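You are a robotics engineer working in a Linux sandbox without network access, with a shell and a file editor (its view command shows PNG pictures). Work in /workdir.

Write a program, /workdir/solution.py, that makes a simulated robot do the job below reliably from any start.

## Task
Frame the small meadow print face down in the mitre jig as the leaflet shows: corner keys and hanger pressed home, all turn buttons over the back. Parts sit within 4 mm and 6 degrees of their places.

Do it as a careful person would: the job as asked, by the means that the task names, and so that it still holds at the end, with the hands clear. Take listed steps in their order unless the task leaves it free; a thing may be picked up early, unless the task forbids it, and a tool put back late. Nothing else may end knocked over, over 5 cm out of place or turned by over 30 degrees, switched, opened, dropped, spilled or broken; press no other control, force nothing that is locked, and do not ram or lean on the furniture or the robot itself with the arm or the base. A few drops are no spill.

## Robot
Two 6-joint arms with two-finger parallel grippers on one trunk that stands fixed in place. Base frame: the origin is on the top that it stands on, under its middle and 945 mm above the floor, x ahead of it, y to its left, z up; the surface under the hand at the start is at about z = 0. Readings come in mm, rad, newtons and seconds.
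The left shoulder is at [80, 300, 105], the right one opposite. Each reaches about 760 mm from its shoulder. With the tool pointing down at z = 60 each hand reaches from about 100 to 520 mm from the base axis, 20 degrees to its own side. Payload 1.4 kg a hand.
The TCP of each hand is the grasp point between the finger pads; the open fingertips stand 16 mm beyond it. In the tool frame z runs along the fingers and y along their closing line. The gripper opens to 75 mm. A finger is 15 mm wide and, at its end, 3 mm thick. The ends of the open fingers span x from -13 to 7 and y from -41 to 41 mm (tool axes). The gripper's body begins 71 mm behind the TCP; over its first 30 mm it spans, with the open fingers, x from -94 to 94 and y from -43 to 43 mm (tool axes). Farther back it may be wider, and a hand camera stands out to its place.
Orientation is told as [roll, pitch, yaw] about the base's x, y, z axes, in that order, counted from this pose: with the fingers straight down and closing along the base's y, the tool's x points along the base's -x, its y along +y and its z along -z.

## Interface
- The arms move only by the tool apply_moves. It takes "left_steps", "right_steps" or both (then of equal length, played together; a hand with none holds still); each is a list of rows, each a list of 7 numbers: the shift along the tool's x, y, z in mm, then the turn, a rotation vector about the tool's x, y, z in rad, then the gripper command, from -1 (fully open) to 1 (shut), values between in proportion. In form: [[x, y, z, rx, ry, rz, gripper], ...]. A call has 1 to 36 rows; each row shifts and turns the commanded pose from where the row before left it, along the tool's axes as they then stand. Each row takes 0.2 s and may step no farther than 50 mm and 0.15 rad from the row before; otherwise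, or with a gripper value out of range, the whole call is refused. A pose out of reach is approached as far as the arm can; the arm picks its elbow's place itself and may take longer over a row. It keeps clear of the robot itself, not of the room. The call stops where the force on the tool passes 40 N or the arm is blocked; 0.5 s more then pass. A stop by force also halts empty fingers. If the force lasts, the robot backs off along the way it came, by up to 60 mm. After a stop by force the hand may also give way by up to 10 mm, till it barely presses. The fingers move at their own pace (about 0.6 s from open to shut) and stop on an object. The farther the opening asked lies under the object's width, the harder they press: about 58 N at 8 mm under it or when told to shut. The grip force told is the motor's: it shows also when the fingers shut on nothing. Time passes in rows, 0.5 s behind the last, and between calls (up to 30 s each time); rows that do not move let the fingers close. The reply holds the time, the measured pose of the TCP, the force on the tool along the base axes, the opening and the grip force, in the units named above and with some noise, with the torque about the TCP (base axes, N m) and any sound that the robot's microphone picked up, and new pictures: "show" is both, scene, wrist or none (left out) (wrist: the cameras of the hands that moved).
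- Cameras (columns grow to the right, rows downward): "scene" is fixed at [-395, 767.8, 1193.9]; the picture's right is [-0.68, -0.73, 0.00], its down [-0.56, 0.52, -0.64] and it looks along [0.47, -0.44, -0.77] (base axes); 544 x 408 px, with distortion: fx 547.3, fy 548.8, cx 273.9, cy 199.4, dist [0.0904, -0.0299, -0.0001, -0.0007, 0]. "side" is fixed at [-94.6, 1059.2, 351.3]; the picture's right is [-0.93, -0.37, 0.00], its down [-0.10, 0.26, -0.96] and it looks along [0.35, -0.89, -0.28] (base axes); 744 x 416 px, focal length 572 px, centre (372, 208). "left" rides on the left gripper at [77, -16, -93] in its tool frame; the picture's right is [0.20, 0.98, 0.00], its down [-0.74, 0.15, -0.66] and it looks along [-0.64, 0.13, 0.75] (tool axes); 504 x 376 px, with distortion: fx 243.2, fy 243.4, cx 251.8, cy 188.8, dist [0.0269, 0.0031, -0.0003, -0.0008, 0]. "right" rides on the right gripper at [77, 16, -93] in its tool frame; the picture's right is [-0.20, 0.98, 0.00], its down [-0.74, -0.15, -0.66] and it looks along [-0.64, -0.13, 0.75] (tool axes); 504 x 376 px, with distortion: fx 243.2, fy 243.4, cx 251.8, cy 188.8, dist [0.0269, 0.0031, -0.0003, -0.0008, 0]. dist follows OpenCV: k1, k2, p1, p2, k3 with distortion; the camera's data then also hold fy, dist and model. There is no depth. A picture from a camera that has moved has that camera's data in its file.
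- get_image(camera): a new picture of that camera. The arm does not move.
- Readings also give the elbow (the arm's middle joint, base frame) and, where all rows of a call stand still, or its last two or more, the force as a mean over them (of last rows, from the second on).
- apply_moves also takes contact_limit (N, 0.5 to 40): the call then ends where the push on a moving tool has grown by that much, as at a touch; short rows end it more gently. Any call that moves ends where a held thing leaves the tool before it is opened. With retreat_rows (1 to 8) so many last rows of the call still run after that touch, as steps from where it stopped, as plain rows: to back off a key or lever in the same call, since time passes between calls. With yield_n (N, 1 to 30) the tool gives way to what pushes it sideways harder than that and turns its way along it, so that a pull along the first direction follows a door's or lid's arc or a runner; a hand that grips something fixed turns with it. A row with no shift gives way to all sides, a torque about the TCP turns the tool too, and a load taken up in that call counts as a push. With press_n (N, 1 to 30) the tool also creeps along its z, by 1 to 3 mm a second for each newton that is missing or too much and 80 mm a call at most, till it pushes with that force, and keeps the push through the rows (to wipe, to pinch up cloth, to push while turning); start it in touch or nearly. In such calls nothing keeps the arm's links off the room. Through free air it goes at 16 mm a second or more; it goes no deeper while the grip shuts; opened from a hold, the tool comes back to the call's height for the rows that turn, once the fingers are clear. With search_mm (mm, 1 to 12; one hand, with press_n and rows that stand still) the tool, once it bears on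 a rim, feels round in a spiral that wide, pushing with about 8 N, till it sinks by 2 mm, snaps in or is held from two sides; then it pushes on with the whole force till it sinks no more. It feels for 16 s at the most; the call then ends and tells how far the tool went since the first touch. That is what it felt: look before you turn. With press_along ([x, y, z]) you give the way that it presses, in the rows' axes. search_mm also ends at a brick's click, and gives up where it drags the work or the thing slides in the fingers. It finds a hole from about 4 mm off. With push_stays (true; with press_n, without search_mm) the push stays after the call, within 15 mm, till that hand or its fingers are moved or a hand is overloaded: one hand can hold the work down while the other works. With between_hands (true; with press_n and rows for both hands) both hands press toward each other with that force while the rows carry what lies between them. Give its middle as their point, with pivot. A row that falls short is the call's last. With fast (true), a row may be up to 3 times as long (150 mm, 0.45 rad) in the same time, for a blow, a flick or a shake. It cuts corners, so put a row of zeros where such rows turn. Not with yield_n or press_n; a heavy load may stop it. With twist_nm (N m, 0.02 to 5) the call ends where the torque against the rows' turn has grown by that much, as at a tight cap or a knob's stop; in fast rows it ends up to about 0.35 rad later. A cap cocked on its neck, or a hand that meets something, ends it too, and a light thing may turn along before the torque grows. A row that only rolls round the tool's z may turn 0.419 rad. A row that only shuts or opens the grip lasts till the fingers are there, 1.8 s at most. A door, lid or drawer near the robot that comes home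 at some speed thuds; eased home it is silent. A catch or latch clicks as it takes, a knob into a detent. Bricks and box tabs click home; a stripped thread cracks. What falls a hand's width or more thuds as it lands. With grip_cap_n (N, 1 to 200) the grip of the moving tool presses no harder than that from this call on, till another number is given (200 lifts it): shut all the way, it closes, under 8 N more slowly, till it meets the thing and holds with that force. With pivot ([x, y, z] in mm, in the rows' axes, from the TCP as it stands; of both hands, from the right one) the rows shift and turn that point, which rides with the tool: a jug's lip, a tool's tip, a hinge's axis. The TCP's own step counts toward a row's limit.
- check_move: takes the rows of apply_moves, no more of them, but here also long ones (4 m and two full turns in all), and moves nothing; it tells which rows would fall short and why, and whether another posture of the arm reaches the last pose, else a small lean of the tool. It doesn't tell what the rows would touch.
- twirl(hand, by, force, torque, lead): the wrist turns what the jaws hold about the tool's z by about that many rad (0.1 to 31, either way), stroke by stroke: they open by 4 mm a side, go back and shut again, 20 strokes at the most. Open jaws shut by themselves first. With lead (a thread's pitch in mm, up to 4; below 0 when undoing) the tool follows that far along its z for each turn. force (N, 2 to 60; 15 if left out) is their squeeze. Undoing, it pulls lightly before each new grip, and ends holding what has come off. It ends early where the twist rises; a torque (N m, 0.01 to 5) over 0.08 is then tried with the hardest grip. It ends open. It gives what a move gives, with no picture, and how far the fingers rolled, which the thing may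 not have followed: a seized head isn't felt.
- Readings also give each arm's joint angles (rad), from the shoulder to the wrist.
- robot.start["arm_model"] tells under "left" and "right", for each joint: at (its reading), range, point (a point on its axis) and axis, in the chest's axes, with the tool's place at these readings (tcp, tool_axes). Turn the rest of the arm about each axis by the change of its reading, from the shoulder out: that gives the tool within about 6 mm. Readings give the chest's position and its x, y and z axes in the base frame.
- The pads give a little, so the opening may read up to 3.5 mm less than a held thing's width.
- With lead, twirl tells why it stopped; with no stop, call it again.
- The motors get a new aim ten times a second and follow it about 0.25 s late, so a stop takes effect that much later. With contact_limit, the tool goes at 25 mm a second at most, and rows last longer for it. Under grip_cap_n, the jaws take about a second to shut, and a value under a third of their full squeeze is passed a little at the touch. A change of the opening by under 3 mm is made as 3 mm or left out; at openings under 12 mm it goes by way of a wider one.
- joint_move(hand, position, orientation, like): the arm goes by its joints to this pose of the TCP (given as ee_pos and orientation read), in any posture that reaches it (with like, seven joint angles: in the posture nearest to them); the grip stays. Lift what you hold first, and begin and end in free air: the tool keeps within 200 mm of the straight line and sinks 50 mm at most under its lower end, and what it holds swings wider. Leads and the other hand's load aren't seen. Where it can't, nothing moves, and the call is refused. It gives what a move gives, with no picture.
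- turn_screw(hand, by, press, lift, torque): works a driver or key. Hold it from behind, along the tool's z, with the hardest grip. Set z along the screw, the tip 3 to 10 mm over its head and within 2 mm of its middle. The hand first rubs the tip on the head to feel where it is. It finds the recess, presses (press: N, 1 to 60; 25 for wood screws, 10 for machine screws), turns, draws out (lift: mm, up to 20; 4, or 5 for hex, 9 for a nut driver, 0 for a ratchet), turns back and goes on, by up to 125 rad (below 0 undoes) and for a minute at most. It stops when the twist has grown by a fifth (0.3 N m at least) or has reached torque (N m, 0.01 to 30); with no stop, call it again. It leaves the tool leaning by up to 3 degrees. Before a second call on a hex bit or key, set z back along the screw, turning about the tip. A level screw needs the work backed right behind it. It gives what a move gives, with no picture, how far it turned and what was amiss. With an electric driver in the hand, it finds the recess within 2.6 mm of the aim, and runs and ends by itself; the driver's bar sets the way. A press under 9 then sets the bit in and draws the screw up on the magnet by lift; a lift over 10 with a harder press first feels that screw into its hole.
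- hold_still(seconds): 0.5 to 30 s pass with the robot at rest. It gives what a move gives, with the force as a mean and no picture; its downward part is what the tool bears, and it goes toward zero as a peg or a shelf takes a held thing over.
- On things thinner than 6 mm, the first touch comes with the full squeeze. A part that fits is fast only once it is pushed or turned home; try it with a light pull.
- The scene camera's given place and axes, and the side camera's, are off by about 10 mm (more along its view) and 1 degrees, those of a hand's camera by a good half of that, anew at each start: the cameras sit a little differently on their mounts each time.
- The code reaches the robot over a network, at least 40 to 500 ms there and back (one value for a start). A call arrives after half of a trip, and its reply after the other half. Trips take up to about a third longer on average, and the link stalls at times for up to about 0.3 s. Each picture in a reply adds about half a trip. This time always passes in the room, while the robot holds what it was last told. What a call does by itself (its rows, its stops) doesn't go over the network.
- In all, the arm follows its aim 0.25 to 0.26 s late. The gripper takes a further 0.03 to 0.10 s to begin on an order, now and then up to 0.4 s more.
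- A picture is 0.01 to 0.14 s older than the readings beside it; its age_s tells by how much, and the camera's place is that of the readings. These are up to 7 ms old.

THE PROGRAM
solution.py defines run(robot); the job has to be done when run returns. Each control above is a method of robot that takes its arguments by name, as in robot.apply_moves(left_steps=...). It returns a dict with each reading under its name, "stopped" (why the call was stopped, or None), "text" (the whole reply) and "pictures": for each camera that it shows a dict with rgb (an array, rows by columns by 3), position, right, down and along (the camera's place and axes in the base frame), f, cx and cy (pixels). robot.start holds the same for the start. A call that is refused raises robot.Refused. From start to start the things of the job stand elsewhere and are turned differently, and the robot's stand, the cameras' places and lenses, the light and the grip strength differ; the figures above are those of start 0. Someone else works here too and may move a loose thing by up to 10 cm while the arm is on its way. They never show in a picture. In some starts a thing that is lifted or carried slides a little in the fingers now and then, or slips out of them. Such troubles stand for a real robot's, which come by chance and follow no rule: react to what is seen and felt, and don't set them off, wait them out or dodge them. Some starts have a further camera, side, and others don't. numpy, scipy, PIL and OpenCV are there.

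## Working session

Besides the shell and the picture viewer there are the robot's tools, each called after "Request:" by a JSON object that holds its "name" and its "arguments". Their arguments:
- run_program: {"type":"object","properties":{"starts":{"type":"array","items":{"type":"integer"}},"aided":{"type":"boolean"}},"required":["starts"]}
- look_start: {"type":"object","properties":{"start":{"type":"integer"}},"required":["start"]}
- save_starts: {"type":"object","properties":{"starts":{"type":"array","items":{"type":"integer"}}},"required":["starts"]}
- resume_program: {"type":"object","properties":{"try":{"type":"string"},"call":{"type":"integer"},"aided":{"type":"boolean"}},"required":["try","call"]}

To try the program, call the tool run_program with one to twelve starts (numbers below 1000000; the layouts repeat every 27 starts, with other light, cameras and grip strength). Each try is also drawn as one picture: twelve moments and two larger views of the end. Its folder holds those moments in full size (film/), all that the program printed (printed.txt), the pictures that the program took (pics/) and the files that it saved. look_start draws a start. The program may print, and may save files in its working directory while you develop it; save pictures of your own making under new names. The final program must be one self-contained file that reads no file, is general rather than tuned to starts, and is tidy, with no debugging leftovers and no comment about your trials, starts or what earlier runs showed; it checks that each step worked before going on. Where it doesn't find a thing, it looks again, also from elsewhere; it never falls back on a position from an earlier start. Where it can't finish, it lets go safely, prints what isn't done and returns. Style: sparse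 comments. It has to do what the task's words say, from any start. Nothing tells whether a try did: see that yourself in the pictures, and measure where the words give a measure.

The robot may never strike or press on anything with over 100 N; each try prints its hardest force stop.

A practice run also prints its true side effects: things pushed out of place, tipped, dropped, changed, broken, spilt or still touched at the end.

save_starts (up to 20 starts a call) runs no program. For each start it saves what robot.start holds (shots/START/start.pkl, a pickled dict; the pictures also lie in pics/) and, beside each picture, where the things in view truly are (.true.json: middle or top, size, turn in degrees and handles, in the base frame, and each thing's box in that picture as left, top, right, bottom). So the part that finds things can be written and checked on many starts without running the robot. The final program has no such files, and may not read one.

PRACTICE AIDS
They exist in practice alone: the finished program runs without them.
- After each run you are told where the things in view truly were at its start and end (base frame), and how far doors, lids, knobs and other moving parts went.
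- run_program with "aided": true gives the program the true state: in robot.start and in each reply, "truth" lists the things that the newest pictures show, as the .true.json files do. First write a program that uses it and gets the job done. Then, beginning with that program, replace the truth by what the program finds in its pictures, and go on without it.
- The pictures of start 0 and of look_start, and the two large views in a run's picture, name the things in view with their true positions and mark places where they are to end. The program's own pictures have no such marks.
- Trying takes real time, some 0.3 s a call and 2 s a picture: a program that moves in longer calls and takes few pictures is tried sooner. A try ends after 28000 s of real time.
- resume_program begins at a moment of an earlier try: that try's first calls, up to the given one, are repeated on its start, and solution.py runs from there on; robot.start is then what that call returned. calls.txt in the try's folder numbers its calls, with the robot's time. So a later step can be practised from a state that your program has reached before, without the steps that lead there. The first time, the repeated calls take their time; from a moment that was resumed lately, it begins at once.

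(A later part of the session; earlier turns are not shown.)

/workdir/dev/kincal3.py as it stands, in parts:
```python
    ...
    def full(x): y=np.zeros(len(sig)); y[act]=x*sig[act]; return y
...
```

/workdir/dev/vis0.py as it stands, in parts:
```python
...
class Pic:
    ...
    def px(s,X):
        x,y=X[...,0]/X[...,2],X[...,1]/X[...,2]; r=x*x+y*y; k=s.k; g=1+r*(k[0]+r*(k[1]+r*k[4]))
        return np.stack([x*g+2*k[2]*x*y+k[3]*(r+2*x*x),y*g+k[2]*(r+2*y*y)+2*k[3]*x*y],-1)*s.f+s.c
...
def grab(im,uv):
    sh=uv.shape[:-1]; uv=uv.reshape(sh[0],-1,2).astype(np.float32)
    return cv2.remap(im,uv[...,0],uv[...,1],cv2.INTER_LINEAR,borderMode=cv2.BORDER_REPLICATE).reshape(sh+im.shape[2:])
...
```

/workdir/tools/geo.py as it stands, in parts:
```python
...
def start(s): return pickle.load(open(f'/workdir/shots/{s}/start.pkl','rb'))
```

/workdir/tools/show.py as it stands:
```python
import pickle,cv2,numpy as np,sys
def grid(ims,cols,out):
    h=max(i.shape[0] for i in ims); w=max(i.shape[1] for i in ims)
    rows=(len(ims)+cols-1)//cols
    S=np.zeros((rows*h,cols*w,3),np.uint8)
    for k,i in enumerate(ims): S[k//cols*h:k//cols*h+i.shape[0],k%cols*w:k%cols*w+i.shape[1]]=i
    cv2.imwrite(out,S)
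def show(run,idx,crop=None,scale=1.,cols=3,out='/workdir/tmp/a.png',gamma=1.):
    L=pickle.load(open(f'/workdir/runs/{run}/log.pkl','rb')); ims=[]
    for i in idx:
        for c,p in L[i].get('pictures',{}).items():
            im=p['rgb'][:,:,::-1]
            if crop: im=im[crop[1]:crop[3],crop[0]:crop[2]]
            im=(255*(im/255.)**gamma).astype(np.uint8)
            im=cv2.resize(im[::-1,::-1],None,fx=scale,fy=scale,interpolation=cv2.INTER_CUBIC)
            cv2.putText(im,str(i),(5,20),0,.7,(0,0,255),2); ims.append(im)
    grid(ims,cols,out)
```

View /workdir/tmp/a.png

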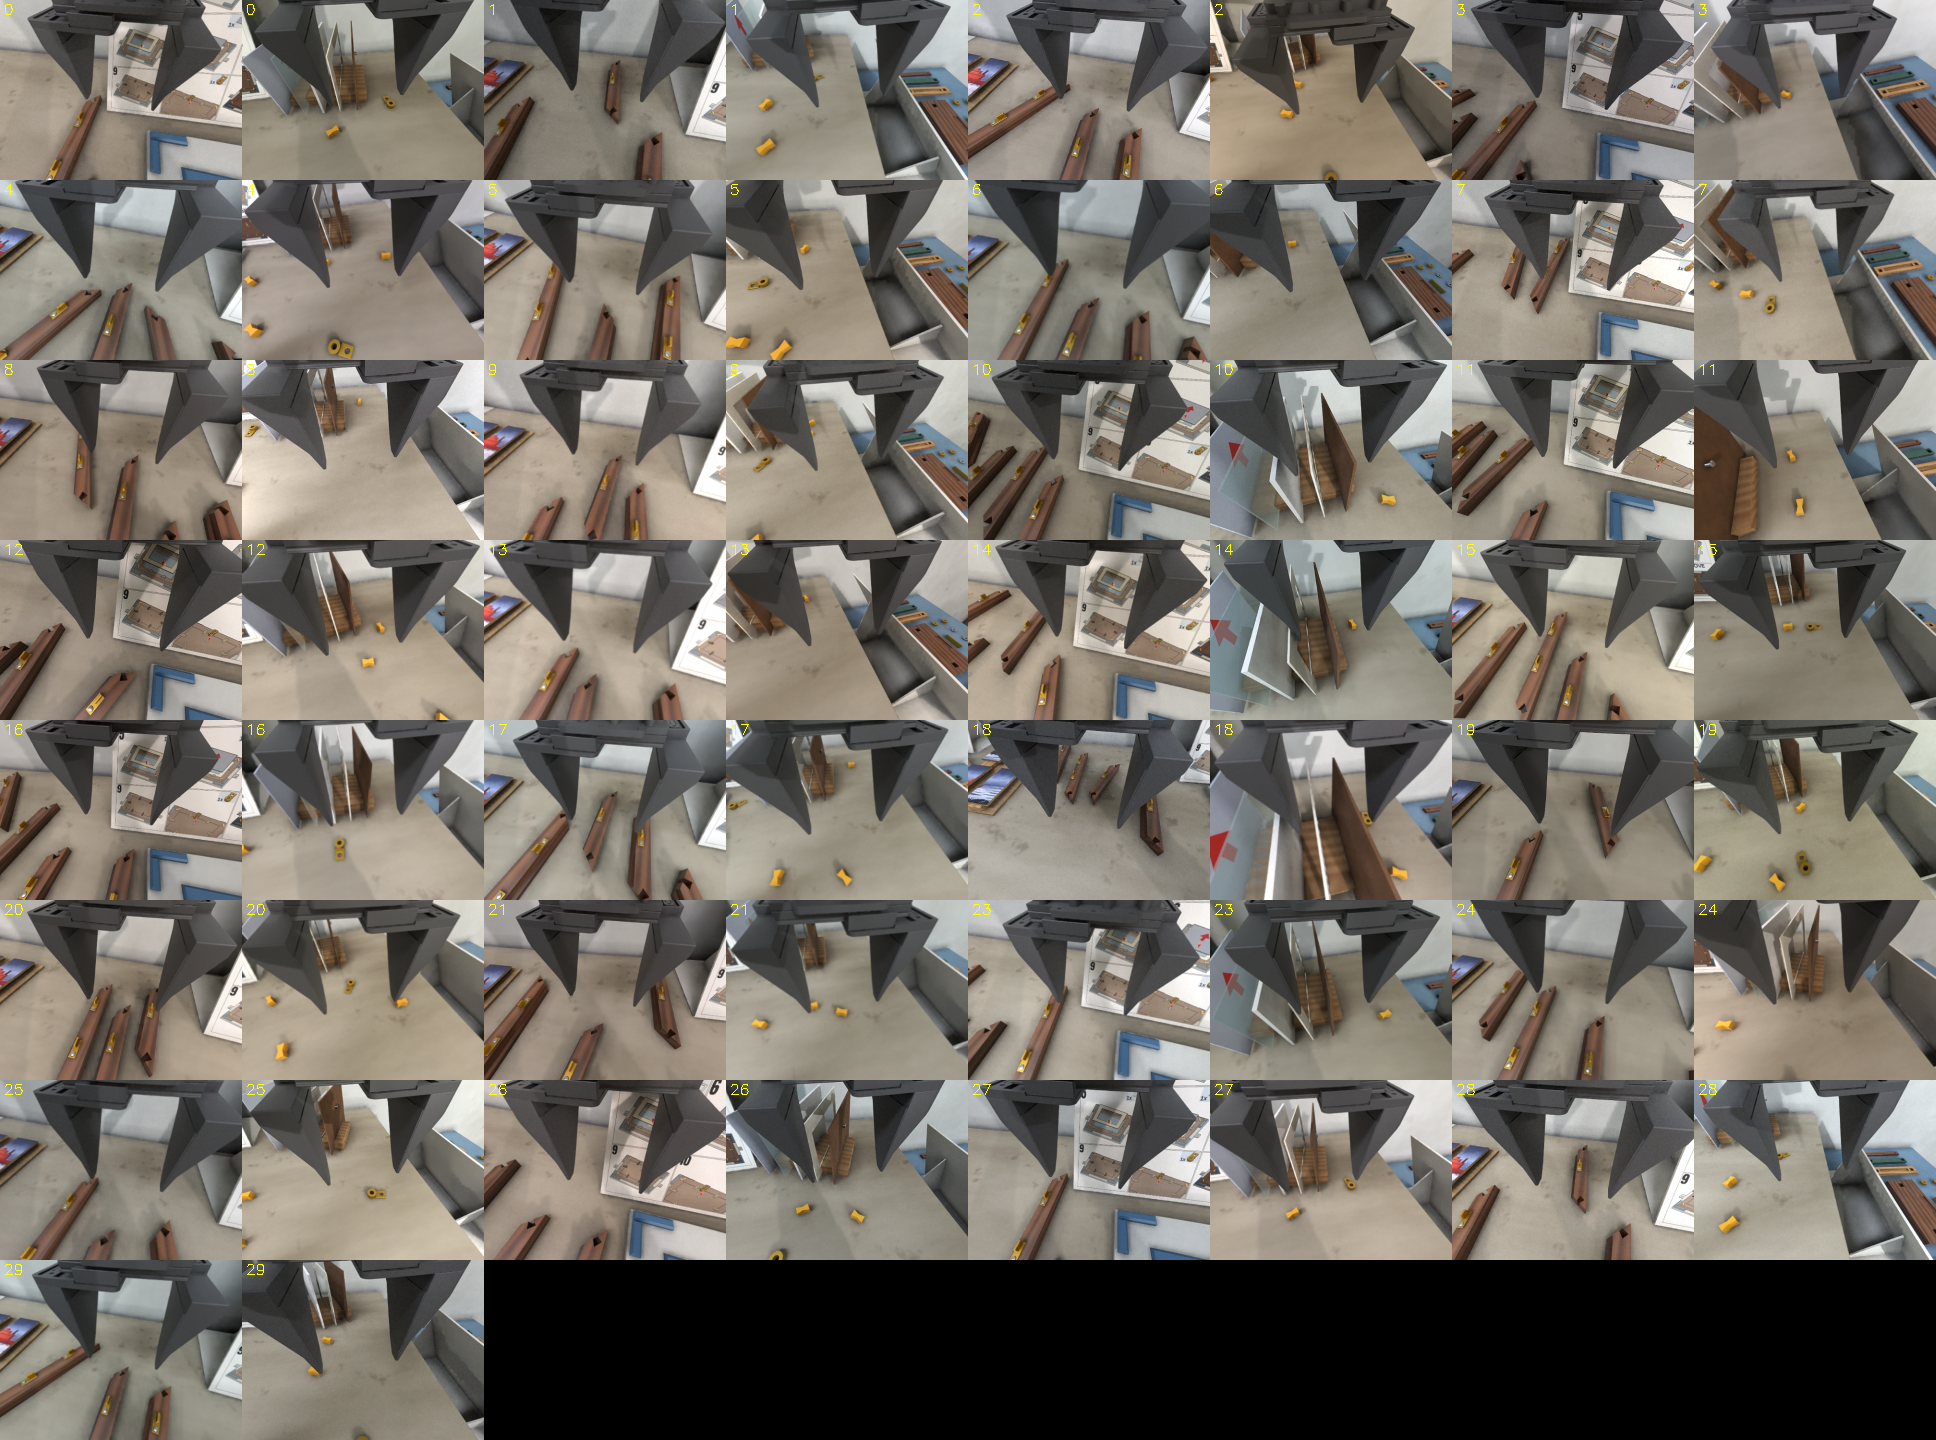

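```bash
mkdir -p /workdir/src && cd /workdir && cat > src/a_geometry.py <<'E'
"""Frames the small meadow print face down in the mitre jig, as the leaflet shows.

Lengths are in mm, poses are 4 x 4 matrices in the base frame with z = 0 on the bench.
"""
import itertools

import cv2
import numpy as np
from scipy.spatial import ConvexHull
from scipy.spatial.transform import Rotation

# ---------------------------------------------------------------- geometry

norm = np.linalg.norm
rad = np.radians
DOWN = np.diag([-1., 1., -1.])
UP = np.array([0., 0., 1.])


class Failed(Exception):
    """A step did not work."""


def rot(v):
    return cv2.Rodrigues(np.array(v, float))[0]


def rotvec(R):
    return Rotation.from_matrix(R).as_rotvec()


def pose(p=(0, 0, 0), R=np.eye(3)):
    T = np.eye(4)
    T[:3, :3], T[:3, 3] = R, p
    return T


def inv(T):
    return pose(-T[:3, :3].T @ T[:3, 3], T[:3, :3].T)


def app(T, X):
    return np.asarray(X, float) @ T[:3, :3].T + T[:3, 3]


def twist(v):
    return pose(v[:3], rot(v[3:]))


def untwist(T):
    return np.r_[T[:3, 3], rotvec(T[:3, :3])]


def shift(x=0., y=0., z=0.):
    return pose((x, y, z))


def turn(x=0., y=0., z=0.):
    """Turns by these degrees about x, then y, then z."""
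    return pose(R=rot([0, 0, rad(z)]) @ rot([0, rad(y), 0]) @ rot([rad(x), 0, 0]))


def flat(x, y, z=0., yaw=0.):
    return shift(x, y, z) @ turn(z=yaw)


def yaw_of(T):
    return np.degrees(np.arctan2(T[1, 0], T[0, 0]))


def wrap(a, period=360.):
    return (a + period / 2) % period - period / 2


def downward(p, yaw=0., pitch=0., roll=0.):
    """Tool pose with the fingers down; pitch swings them away from the camera's side."""
    return pose(p) @ turn(roll, -pitch, yaw) @ pose(R=DOWN)


def blend(A, B, t):
    return pose(A[:3, 3] + t * (B[:3, 3] - A[:3, 3]), A[:3, :3] @ rot(t * rotvec(A[:3, :3].T @ B[:3, :3])))


def apart(A, B):
    """Distance and angle in degrees between two poses."""
    c = (np.trace(A[:3, :3].T @ B[:3, :3]) - 1) / 2
    return norm(A[:3, 3] - B[:3, 3]), np.degrees(np.arccos(np.clip(c, -1, 1)))


def ramp(x, a, b):
    return np.clip((x - a) / (b - a), 0, 1)


def robust_fit(fun, x, scale, prior, iters=3):
    """Gauss-Newton with Cauchy weights and a prior around zero; gives x, residuals, information."""
    for _ in range(iters):
        r = fun(x)
        J = np.stack([(fun(x + e) - r) / 1e-4 for e in np.eye(len(x)) * 1e-4], 1)
        w = 1 / (1 + (r / scale) ** 2)
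        H = J.T @ (J * w[:, None])
        x = x - np.linalg.solve(H + np.diag(1 / prior ** 2), J.T @ (w * r) + x / prior ** 2)
    return x, fun(x), H


E
cat > tmp/fing3.py <<'E'
import sys; sys.path[:0]=['/workdir/dev','/workdir/tools']
from vis0 import *
from show import grid
from scipy.optimize import least_squares
L=pickle.load(open('/workdir/runs/007_start4/log.pkl','rb')); M=pickle.load(open('/workdir/tmp/M4.pkl','rb'))
OUT=np.array([[5.3,3.2,12],[5.3,6.7,-9],[5.7,8.6,-16],[5.7,17.6,-37],[5.7,23.5,-51.]])
IN=np.array([[3.5,.3,15],[-4.5,.3,14.7],[-9.5,.4,10.5],[-19,.5,1],[-34,1.2,-17],[-50,2.3,-35.]])
def unpack(x): return x[:15].reshape(5,3),x[15:33].reshape(6,3),[M['right']@twist(x[33:39]),M['left']@twist(x[39:45])]
def pts(O,I,o):
    X=[];Dn=[];G=[]
    for sg in(1,-1):
        for P,out in((O,1),(I,-1)):
            P=(P+[0,o/2,0])*[1,sg,1]
            for a,b in zip(P,P[1:]):
                t=(np.arange(8)+.5)/8; X.append(a+(b-a)*t[:,None]); Dn.append(np.tile(b-a,(8,1))); G+= [sg*out]*8
    return np.vstack(X),np.vstack(Dn),np.array(G)
V=[(0,Pic(L[i]['pictures']['right']),L[i]['right_opening']) for i in (3,4,5)]+[(1,Pic(L[i]['pictures']['left']),L[i]['left_opening']) for i in (14,15,16)]
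x=np.r_[OUT.ravel(),IN.ravel(),np.zeros(12)]; x0=x.copy()
for r in (5,3,2,2):
    O,I,ms=unpack(x); obs=[]
    for a,pic,o in V:
        X,D,G=pts(O,I,o); T=inv(ms[a]); uv=pic.px(app(T,X)); d=pic.px(app(T,X+D*1e-3))-uv; d/=np.linalg.norm(d,axis=1)[:,None]; N=d[:,::-1]*[1,-1]; N*=(np.sign(N[:,0])*G)[:,None]
        ks=np.arange(-r-1,r+1.01,.25); c=grab(pic.im,uv[:,None]+ks[None,:,None]*N[:,None]); g=np.linalg.norm(c[:,8:]-c[:,:-8],axis=2); k=g.argmax(1); j=np.arange(len(k))
        ok=(k>0)&(k<g.shape[1]-1)&(g[j,k]>40)&(uv[:,1]<330)&(uv[:,0]>3)&(uv[:,0]<500); k=k.clip(1,g.shape[1]-2); A,B,C=g[j,k-1],g[j,k],g[j,k+1]
        obs.append((ok,uv+N*(ks[4:-4][k]+.125*(A-C)/np.minimum(A-2*B+C,-1e-6))[:,None],N))
    def res(x):
        O,I,ms=unpack(x); out=[]
        for (a,pic,o),(ok,q,N) in zip(V,obs): out.append(((pic.px(app(inv(ms[a]),pts(O,I,o)[0]))-q)*N).sum(1)[ok])
        return np.r_[np.concatenate(out),(x-x0)[:33]/3,np.tile([1,.3,1,300,30,30],2)*x[33:]]
    s=least_squares(res,x,loss='cauchy',f_scale=.4); x=s.x; print(len(s.fun),np.median(abs(s.fun)),np.percentile(abs(s.fun),90))
O,I,ms=unpack(x); print(O.round(2).tolist(),I.round(2).tolist(),x[33:].reshape(2,6)*[1,1,1,57,57,57])
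E
python tmp/fing3.py
```

```text
773 0.12779133573970797 0.3448747483698851
772 0.12087332860092884 0.3274518687040474
769 0.11993945990755392 0.32763928562263805
770 0.1206235899860175 0.33423494552319755
[[5.17, 3.67, 12.07], [5.39, 7.49, -10.43], [5.42, 8.59, -14.43], [5.74, 17.86, -37.04], [5.24, 24.02, -50.78]] [[3.51, 0.56, 15.23], [-5.72, 0.6, 15.54], [-9.51, 0.59, 11.93], [-18.73, 0.5, 0.94], [-34.52, 1.56, -16.56], [-50.33, 2.6, -34.7]] [[ 1.07  0.39 -0.87 -0.   -0.18  0.45]
 [ 0.72 -0.11 -0.2  -0.   -0.25  0.28]]
```

```bash
cd /workdir && cat > src/b_vision.py <<'E'
# ---------------------------------------------------------------- pictures and model fitting

def grab(im, uv):
    shape = uv.shape[:-1]
    uv = uv.reshape(shape[0], -1, 2).astype(np.float32)
    out = cv2.remap(im, uv[..., 0], uv[..., 1], cv2.INTER_LINEAR, borderMode=cv2.BORDER_REPLICATE)
    return out.reshape(shape + im.shape[2:])


class Picture:
    """A hand camera's picture, with maps of how much each pixel looks like each material."""

    def __init__(self, data, mount, opening, T=np.eye(4)):
        self.f = np.array([data['f'], data.get('fy', data['f'])])
        self.c = np.array([data['cx'], data['cy']])
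        self.k = np.array(data.get('dist', np.zeros(5)), float)
        self.T, self.mount, self.opening = T, mount, opening
        self.im = data['rgb'].astype(np.float32)
        self.size = np.array(self.im.shape[1::-1])
        own = self.hand_mask()
        grey = np.median(self.im[cv2.erode(own, np.ones((15, 15))) > 0], 0) + 4
        self.hidden = cv2.dilate(own, np.ones((7, 7))).astype(np.float32)
        smooth = (cv2.GaussianBlur(self.im, (0, 0), .7) + 4) * grey.mean() / grey * [.985, .985, 1.03]
        r, g, b = np.log(smooth).transpose(2, 0, 1).astype(np.float32)
        self.red, self.warm, self.light = r - g, g - b, g - np.log(grey.mean())
        yellow = ramp(g - b, .42, .62) * ramp(r - g, .62, .52)
        self.maps = {
            'blue': ramp(b - r, .2, .36),
            'yellow': yellow,
            'wood': ramp(r - g, .13, .25) * (1 - yellow),
            'finger': ramp(self.light, .62, .42) * ramp(np.hypot(r - g, g - b + .04), .2, .12),
        }

    def project(self, X):
        x, y = X[..., 0] / X[..., 2], X[..., 1] / X[..., 2]
        r, k = np.minimum(x * x + y * y, 3), self.k
        g = 1 + r * (k[0] + r * (k[1] + r * k[4]))
        return np.stack([x * g + 2 * k[2] * x * y + k[3] * (r + 2 * x * x),
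                         y * g + k[2] * (r + 2 * y * y) + 2 * k[3] * x * y], -1) * self.f + self.c

    def ray(self, uv):
        uv = np.asarray(uv, float)
        X = np.concatenate([(uv - self.c) / self.f, np.ones(uv.shape[:-1] + (1,))], -1)
        for _ in range(4):
            X[..., :2] += (uv - self.project(X)) / self.f
        return X

    def on_level(self, uv, z):
        d = self.ray(uv) @ self.T[:3, :3].T
        return self.T[:3, 3] + d * ((z - self.T[2, 3]) / np.minimum(d[..., 2:], -1e-3))

    def pixels(self, X):
        """Pixels of points in the base frame, and which of them are in sight."""
        C = app(inv(self.T), X)
        front = C[..., 2] > 15
        C[..., 2] = np.maximum(C[..., 2], 15)
        uv = self.project(C)
        return uv, front & (uv > 3).all(-1) & (uv < self.size - 4).all(-1) & (grab(self.hidden, uv) < .5)

    def read(self, image, X):
        uv, seen = self.pixels(X)
        return np.where(seen, grab(self.maps[image] if isinstance(image, str) else image, uv), np.nan)

    def hand_mask(self):
        mask = np.zeros(self.im.shape[:2], np.uint8)
        parts = [(P + [0, self.opening / 2, 0]) * [1, s, 1] for P in FINGER_PARTS for s in (1, -1)]
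        parts.append(np.array([(x, y, z) for x, z in ((9, -58), (9, -90), (-60, -58), (-60, -100))
                               for y in (-self.opening / 2 - 27, self.opening / 2 + 27)]))
        for P in parts:
            uv = self.project(app(inv(self.mount), P))
            cv2.fillConvexPoly(mask, cv2.convexHull(uv.round().astype(np.int32)), 1)
        return mask

    def blobs(self, material, least):
        mask = (self.maps[material] > .5) & (self.hidden < .5)
        n, labels, stats, _ = cv2.connectedComponentsWithStats(mask.astype(np.uint8))
        return [np.argwhere(labels == i)[:, ::-1].astype(float) for i in range(1, n) if stats[i, 4] >= least]


def hull(V):
    e = ConvexHull(V).equations
    return e[np.unique(e.round(4), axis=0, return_index=True)[1]]


def cast(H, origin, D, grow=0.):
    """Distance along each ray to a convex solid."""
    d = D @ H[:, :3].T
    t = -(H[:, :3] @ origin + H[:, 3] - grow) / np.where(abs(d) < 1e-9, 1e-9, d)
    near, far = np.where(d < 0, t, -np.inf).max(-1), np.where(d >= 0, t, np.inf).min(-1)
    return np.where((near < far) & (near > 0), near, np.inf)


def ring(points, z):
    return [(x, y, z) for x, y in points]


def rect(x0, x1, y0, y1, inset=0.):
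    (x0, x1), (y0, y1) = sorted((x0, x1)), sorted((y0, y1))
    return [(x0 + inset, y0 + inset), (x1 - inset, y0 + inset), (x1 - inset, y1 - inset), (x0 + inset, y1 - inset)]


def circle(r, x=0., y=0., n=16):
    return [(x + r * np.cos(a), y + r * np.sin(a)) for a in np.arange(n) * 2 * np.pi / n]


def prism(points, z0, z1):
    return ring(points, z0), ring(points, z1)


class Shape:
    """Convex solids of known materials; their outlines are what is matched in pictures."""

    def __init__(self):
        self.edges, self.kinds, self.solids = np.zeros((0, 2, 3)), np.array([], str), []

    def add(self, material, *rings, edges=True):
        rings = [np.array(r, float) for r in rings]
        self.solids.append((hull(np.vstack(rings)), material))
        if edges:
            E = [(r[i - 1], r[i]) for r in rings for i in range(len(r))]
            E += [pair for a, b in zip(rings, rings[1:]) for pair in zip(a, b)]
            self.edges = np.concatenate([self.edges, [e for e in E if norm(e[1] - e[0]) > .1]])
            self.kinds = np.concatenate([self.kinds, [material] * (len(self.edges) - len(self.kinds))])
        return self

    def join(self, other, T=np.eye(4), edges=True):
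        self.solids += [(H @ inv(T), m) for H, m in other.solids]
        if edges:
            self.edges = np.concatenate([self.edges, app(T, other.edges)])
            self.kinds = np.concatenate([self.kinds, other.kinds])
        return self

    def seen_material(self, T, D):
        """Material met by camera rays D; T takes the shape into the camera's frame."""
        origin, D = inv(T)[:3, 3], D @ T[:3, :3]
        depth = [cast(H, origin, D) for H, _ in self.solids] + [np.full(len(D), 1e9)]
        return np.array([m for _, m in self.solids] + ['none'])[np.argmin(depth, 0)]

    def outline(self, pic, T, gap=3.):
        """Visible points where a material ends: points, pixels, outward normals, materials."""
        ends = app(T, self.edges)
        ends[..., 2] = np.maximum(ends[..., 2], 15)
        count = np.clip(norm(pic.project(ends[:, 1]) - pic.project(ends[:, 0]), axis=1) / gap, 1, 100).astype(int)
        i = np.repeat(np.arange(len(count)), count)
        t = np.concatenate([(np.arange(n) + .5) / n for n in count])
        along = self.edges[i, 1] - self.edges[i, 0]
        X = self.edges[i, 0] + along * t[:, None]
        C = app(T, X)
        C[:, 2] = np.maximum(C[:, 2], 1)
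        uv = pic.project(C)
        d = pic.project(C + along @ T[:3, :3].T * 1e-4) - uv
        N = d[:, ::-1] * [1, -1] / (norm(d, axis=1)[:, None] + 1e-12)
        ok = (C[:, 2] > 15) & (uv > 4).all(1) & (uv < pic.size - 5).all(1) & (grab(pic.hidden, uv) < .5)
        origin = inv(T)[:3, 3]
        depth = norm(X - origin, axis=1)
        for H, _ in self.solids:
            ok[ok] = cast(H, origin, (X[ok] - origin) / depth[ok, None], -.03) > depth[ok] - .4
        X, uv, N, kinds = X[ok], uv[ok], N[ok], self.kinds[i[ok]]
        a, b, far_a, far_b = [self.seen_material(T, pic.ray(uv + k * N)) == kinds for k in (-.3, .3, -2, 2)]
        ok = (a != b) & (far_a == a) & (far_b == b)
        return X[ok], uv[ok], (N * np.where(a, 1, -1)[:, None])[ok], kinds[ok]


def find_edges(pic, uv, N, kinds, reach, avoid_hand=True):
    """Seeks along each normal for the step at which the material ends."""
    ks = np.arange(-reach - 3, reach + 3.01, .5)
    P = uv[:, None] + ks[None, :, None] * N[:, None]
    side = N[:, None, ::-1] * [1, -1]
    colour = (grab(pic.im, P) + grab(pic.im, P + side) + grab(pic.im, P - side)) / 3
    step = norm(colour[:, 8:-4] - colour[:, 4:-8], axis=2)
    inside = np.zeros(P.shape[:2], np.float32)
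    for kind in set(kinds):
        inside[kinds == kind] = grab(pic.maps[kind], P[kinds == kind]) if kind in pic.maps else -.1 * ks
    score = np.sqrt(step) * np.clip(inside[:, 2:-10] - inside[:, 11:-1], 0, 1) * np.exp(-.5 * (ks[6:-6] / reach) ** 2)
    if avoid_hand:
        score *= grab(pic.hidden, P[:, 6:-6]) < .5
    score[:, 1:-1] *= (step[:, 1:-1] >= step[:, 2:]) & (step[:, 1:-1] > step[:, :-2])
    k, j = score[:, 1:-1].argmax(1) + 1, np.arange(len(uv))
    a, b, c = step[j, k - 1], step[j, k], step[j, k + 1]
    offset = ks[6:-6][k] + np.clip(.25 * (a - c) / np.minimum(a - 2 * b + c, -1e-6), -.5, .5)
    return score[j, k] > 1.3, uv + offset[:, None] * N


class Fit:
    """Pose of a shape in some pictures; slack is the expected error in x, y, z (mm) and about them (degrees)."""

    def __init__(self, pics, shape, T, slack, reaches=(10, 6, 3, 2)):
        slack = np.r_[slack[:3], rad(slack[3:])]
        free = slack > 0
        x = np.zeros(free.sum())
        self.T, self.share, self.count = T, 0., 0

        def posed(x):
            v = np.zeros(6)
            v[free] = x
            return T @ twist(v)

        for reach in reaches:
            found, total = [], 0
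            for pic in pics:
                X, uv, N, kinds = shape.outline(pic, inv(pic.T) @ posed(x))
                total += len(X)
                if len(X):
                    ok, at = find_edges(pic, uv, N, kinds, reach)
                    found.append((pic, inv(pic.T), X[ok], N[ok], at[ok]))
            if sum(len(f[2]) for f in found) < 8:
                self.share, self.count = 0., 0
                return

            def errors(x):
                P = posed(x)
                return np.concatenate([((pic.project(app(C @ P, X)) - at) * N).sum(1) for pic, C, X, N, at in found])

            x, r, self.information = robust_fit(errors, x, reach / 4, slack[free])
            self.T, self.count = posed(x), int((abs(r) < 1).sum())
            self.share = self.count / total


# ---------------------------------------------------------------- the gripper as its camera sees it

FINGER_OUTER = np.array([(5.2, 3.67, 12.1), (5.4, 7.49, -10.4), (5.4, 8.59, -14.4), (5.7, 17.86, -37), (5.2, 24, -50.8)])
FINGER_INNER = np.array([(3.5, .56, 15.2), (-5.7, .6, 15.5), (-9.5, .59, 11.9), (-18.7, .5, .9), (-34.5, 1.56, -16.6),
                         (-50.3, 2.6, -34.7)])
FINGER_PARTS = [np.array([(5.5, 0, 16), (-6, 0, 16), (5.5, 3, 16), (-6, 3, 16), (5.5, 0, -14), (5.5, 8.6, -14),
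                          (-32, 1, -14), (-32, 6, -14)]),
                np.array([(5.5, 0, -14), (5.5, 8.6, -14), (-32, 1, -14), (5.5, 1, -62), (5.5, 25, -62), (5.5, 24, -50),
                          (-72, 3, -58)])]
TIP = 16.


def nominal_mount(side):
    along = np.array([-.644, .133 * side, .753])
    right = np.array([along[1], -along[0], 0]) / norm(along[:2])
    along /= norm(along)
    return pose((77, -16 * side, -93), np.stack([right, np.cross(along, right), along], 1))


def fit_mount(pics, side):
    """The camera's pose on the gripper, from the outlines of the empty fingers."""
    x, t = np.zeros(6), (np.arange(12)[:, None] + .5) / 12
    for reach in (45, 30, 20, 10, 5, 3, 2):
        found, T = [], inv(nominal_mount(side) @ twist(x))
        for pic, sign, (line, out) in itertools.product(pics, (1, -1), ((FINGER_OUTER, 1), (FINGER_INNER, -1))):
            line = (line + [0, pic.opening / 2, 0]) * [1, sign, 1]
            X = np.vstack([a + (b - a) * t for a, b in zip(line, line[1:])])
            uv = pic.project(app(T, X))
            d = pic.project(app(T, X + np.repeat(np.diff(line, axis=0), len(t), 0) * 1e-3)) - uv
            N = d[:, ::-1] * [1, -1] / norm(d, axis=1)[:, None]
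            N *= np.sign(N[:, :1]) * sign * out
            ok, at = find_edges(pic, uv, N, np.full(len(X), 'finger'), reach, False)
            ok &= (at > 2).all(1) & (at < pic.size - 3).all(1)
            found.append((pic, X[ok], N[ok], at[ok]))

        def errors(x):
            T = inv(nominal_mount(side) @ twist(x))
            return np.concatenate([((pic.project(app(T, X)) - at) * N).sum(1) for pic, X, N, at in found])

        x, r, H = robust_fit(errors, x, reach / 4, np.r_[[6.] * 3, [.015] * 3] / max(1, reach / 5))
    return nominal_mount(side) @ twist(x), (abs(r) < 1).sum() / (216 * len(pics))


E
cat > tools/lib.py <<'E'
import glob,pickle,sys,json,time
sys.path[:0]=['/workdir/tools']
for _f in sorted(glob.glob('/workdir/src/[a-y]_*.py')): exec(compile(open(_f).read(),_f,'exec'))
np.set_printoptions(precision=2, suppress=True, linewidth=170)
from show import grid
def overlay(pic,items=(),scale=2,gamma=.8,box=None,flip=True,rgb=None,text=''):
    src=np.clip(pic.im if rgb is None else rgb,0,255)
    im=cv2.resize((255*(src[:,:,::-1]/255)**gamma).astype(np.uint8),None,fx=scale,fy=scale,interpolation=cv2.INTER_CUBIC)
    for shape,T in items:
        uv=shape.outline(pic,inv(pic.T)@T,gap=3/scale*1.5)[1] if isinstance(shape,Shape) else pic.pixels(app(T,shape))[0]
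        for u in (uv+.5)*scale-.5:
            if 0<=u[0]<im.shape[1]-1 and 0<=u[1]<im.shape[0]-1: im[int(u[1]+.5),int(u[0]+.5)]=(0,255,0)
    if box is not None:
        if len(box)==2:
            c=pic.pixels(np.array([box[0]],float))[0][0]; h=box[1]; c=np.clip(c,h,pic.size-h); box=[c[0]-h,c[1]-h,c[0]+h,c[1]+h]
        b=(np.array(box)*scale).astype(int); im=im[b[1]:b[3],b[0]:b[2]]
    im=np.ascontiguousarray(im[::-1,::-1] if flip else im)
    if text: cv2.putText(im,str(text),(4,18),0,.6,(0,0,255),2)
    return im
def mapview(pic):
    m=pic.maps; return (m['blue'][...,None]*[0,0,255]+m['yellow'][...,None]*[255,255,0]+m['wood'][...,None]*[200,0,0]+m['finger'][...,None]*[0,110,0]+pic.hidden[...,None]*[40,40,40]).astype(np.float32)
E
cat > tmp/t1.py <<'E'
exec(open('/workdir/tools/lib.py').read())
ims=[];xs=[]
for s in range(30):
    if s==22: continue
    st=pickle.load(open(f'/workdir/shots/{s}/start.pkl','rb'))
    for c,sd in (('left',1),('right',-1)):
        pic=Picture(st['pictures'][c],nominal_mount(sd),st[c+'_opening']); m,sh=fit_mount([pic],sd)
        x=untwist(inv(nominal_mount(sd))@m)*[1,1,1,57.3,57.3,57.3]; xs.append(np.r_[x,sh])
        if sh<.8 or s==4: print(s,c,x,round(sh,2))
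        pic=Picture(st['pictures'][c],m,st[c+'_opening'])
        ims.append(overlay(pic,scale=.48,rgb=mapview(pic),gamma=1,text=s))
xs=np.array(xs); print(xs.mean(0),xs.std(0))
T=pose(st['right_ee_pos'],Rotation.from_euler('xyz',st['right_orientation']).as_matrix()@DOWN); p=st['pictures']['right']; print(untwist(inv(nominal_mount(-1))@inv(T)@pose(p['position'],np.array([p['right'],p['down'],p['along']]).T))*[1,1,1,57,57,57])
grid(ims,8,'/workdir/tmp/a.png')
E
time python tmp/t1.py
```

```text
1 left [ 1.09 -8.61  0.03 -0.11  0.16 -0.09] 0.71
1 right [ 4.54 -2.13 -3.55  0.01  0.37  0.36] 0.74
4 left [ 0.26  1.03  3.38  0.15 -0.25 -0.73] 0.97
4 right [ 2.09 -1.96  2.38  0.18 -0.04 -0.24] 0.88
5 right [-7.78 -0.97  7.77  0.14 -0.    0.02] 0.68
6 right [-0.35  2.66  5.59  0.23 -0.81 -0.94] 0.59
9 right [ 2.39  3.06 -6.58  0.4   0.42  0.15] 0.65
10 right [1.74 7.05 4.9  0.62 0.79 1.16] 0.74
13 right [-3.48 -3.22 -2.15  0.1   0.46  0.03] 0.56
14 right [ 3.96 -7.94 -1.41  0.27  0.17 -0.11] 0.73
18 right [ 6.4   4.74  6.9   0.35  0.23 -0.1 ] 0.69
23 right [ 4.54  5.3   0.15 -0.    0.12 -0.7 ] 0.78
26 right [ 0.21 -6.54 -3.16  0.19  0.45  0.06] 0.76
28 right [-1.05 -6.19 -4.73  1.01  0.03 -0.21] 0.79
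[-0.33  0.44 -1.22  0.15  0.12 -0.09  0.87] [3.28 4.1  5.95 0.3  0.32 0.37 0.1 ]
[ 0.29 -0.24 -1.45  0.   -0.07  0.05]
real	0m8.480s
user	0m7.988s
sys	0m0.172s
```

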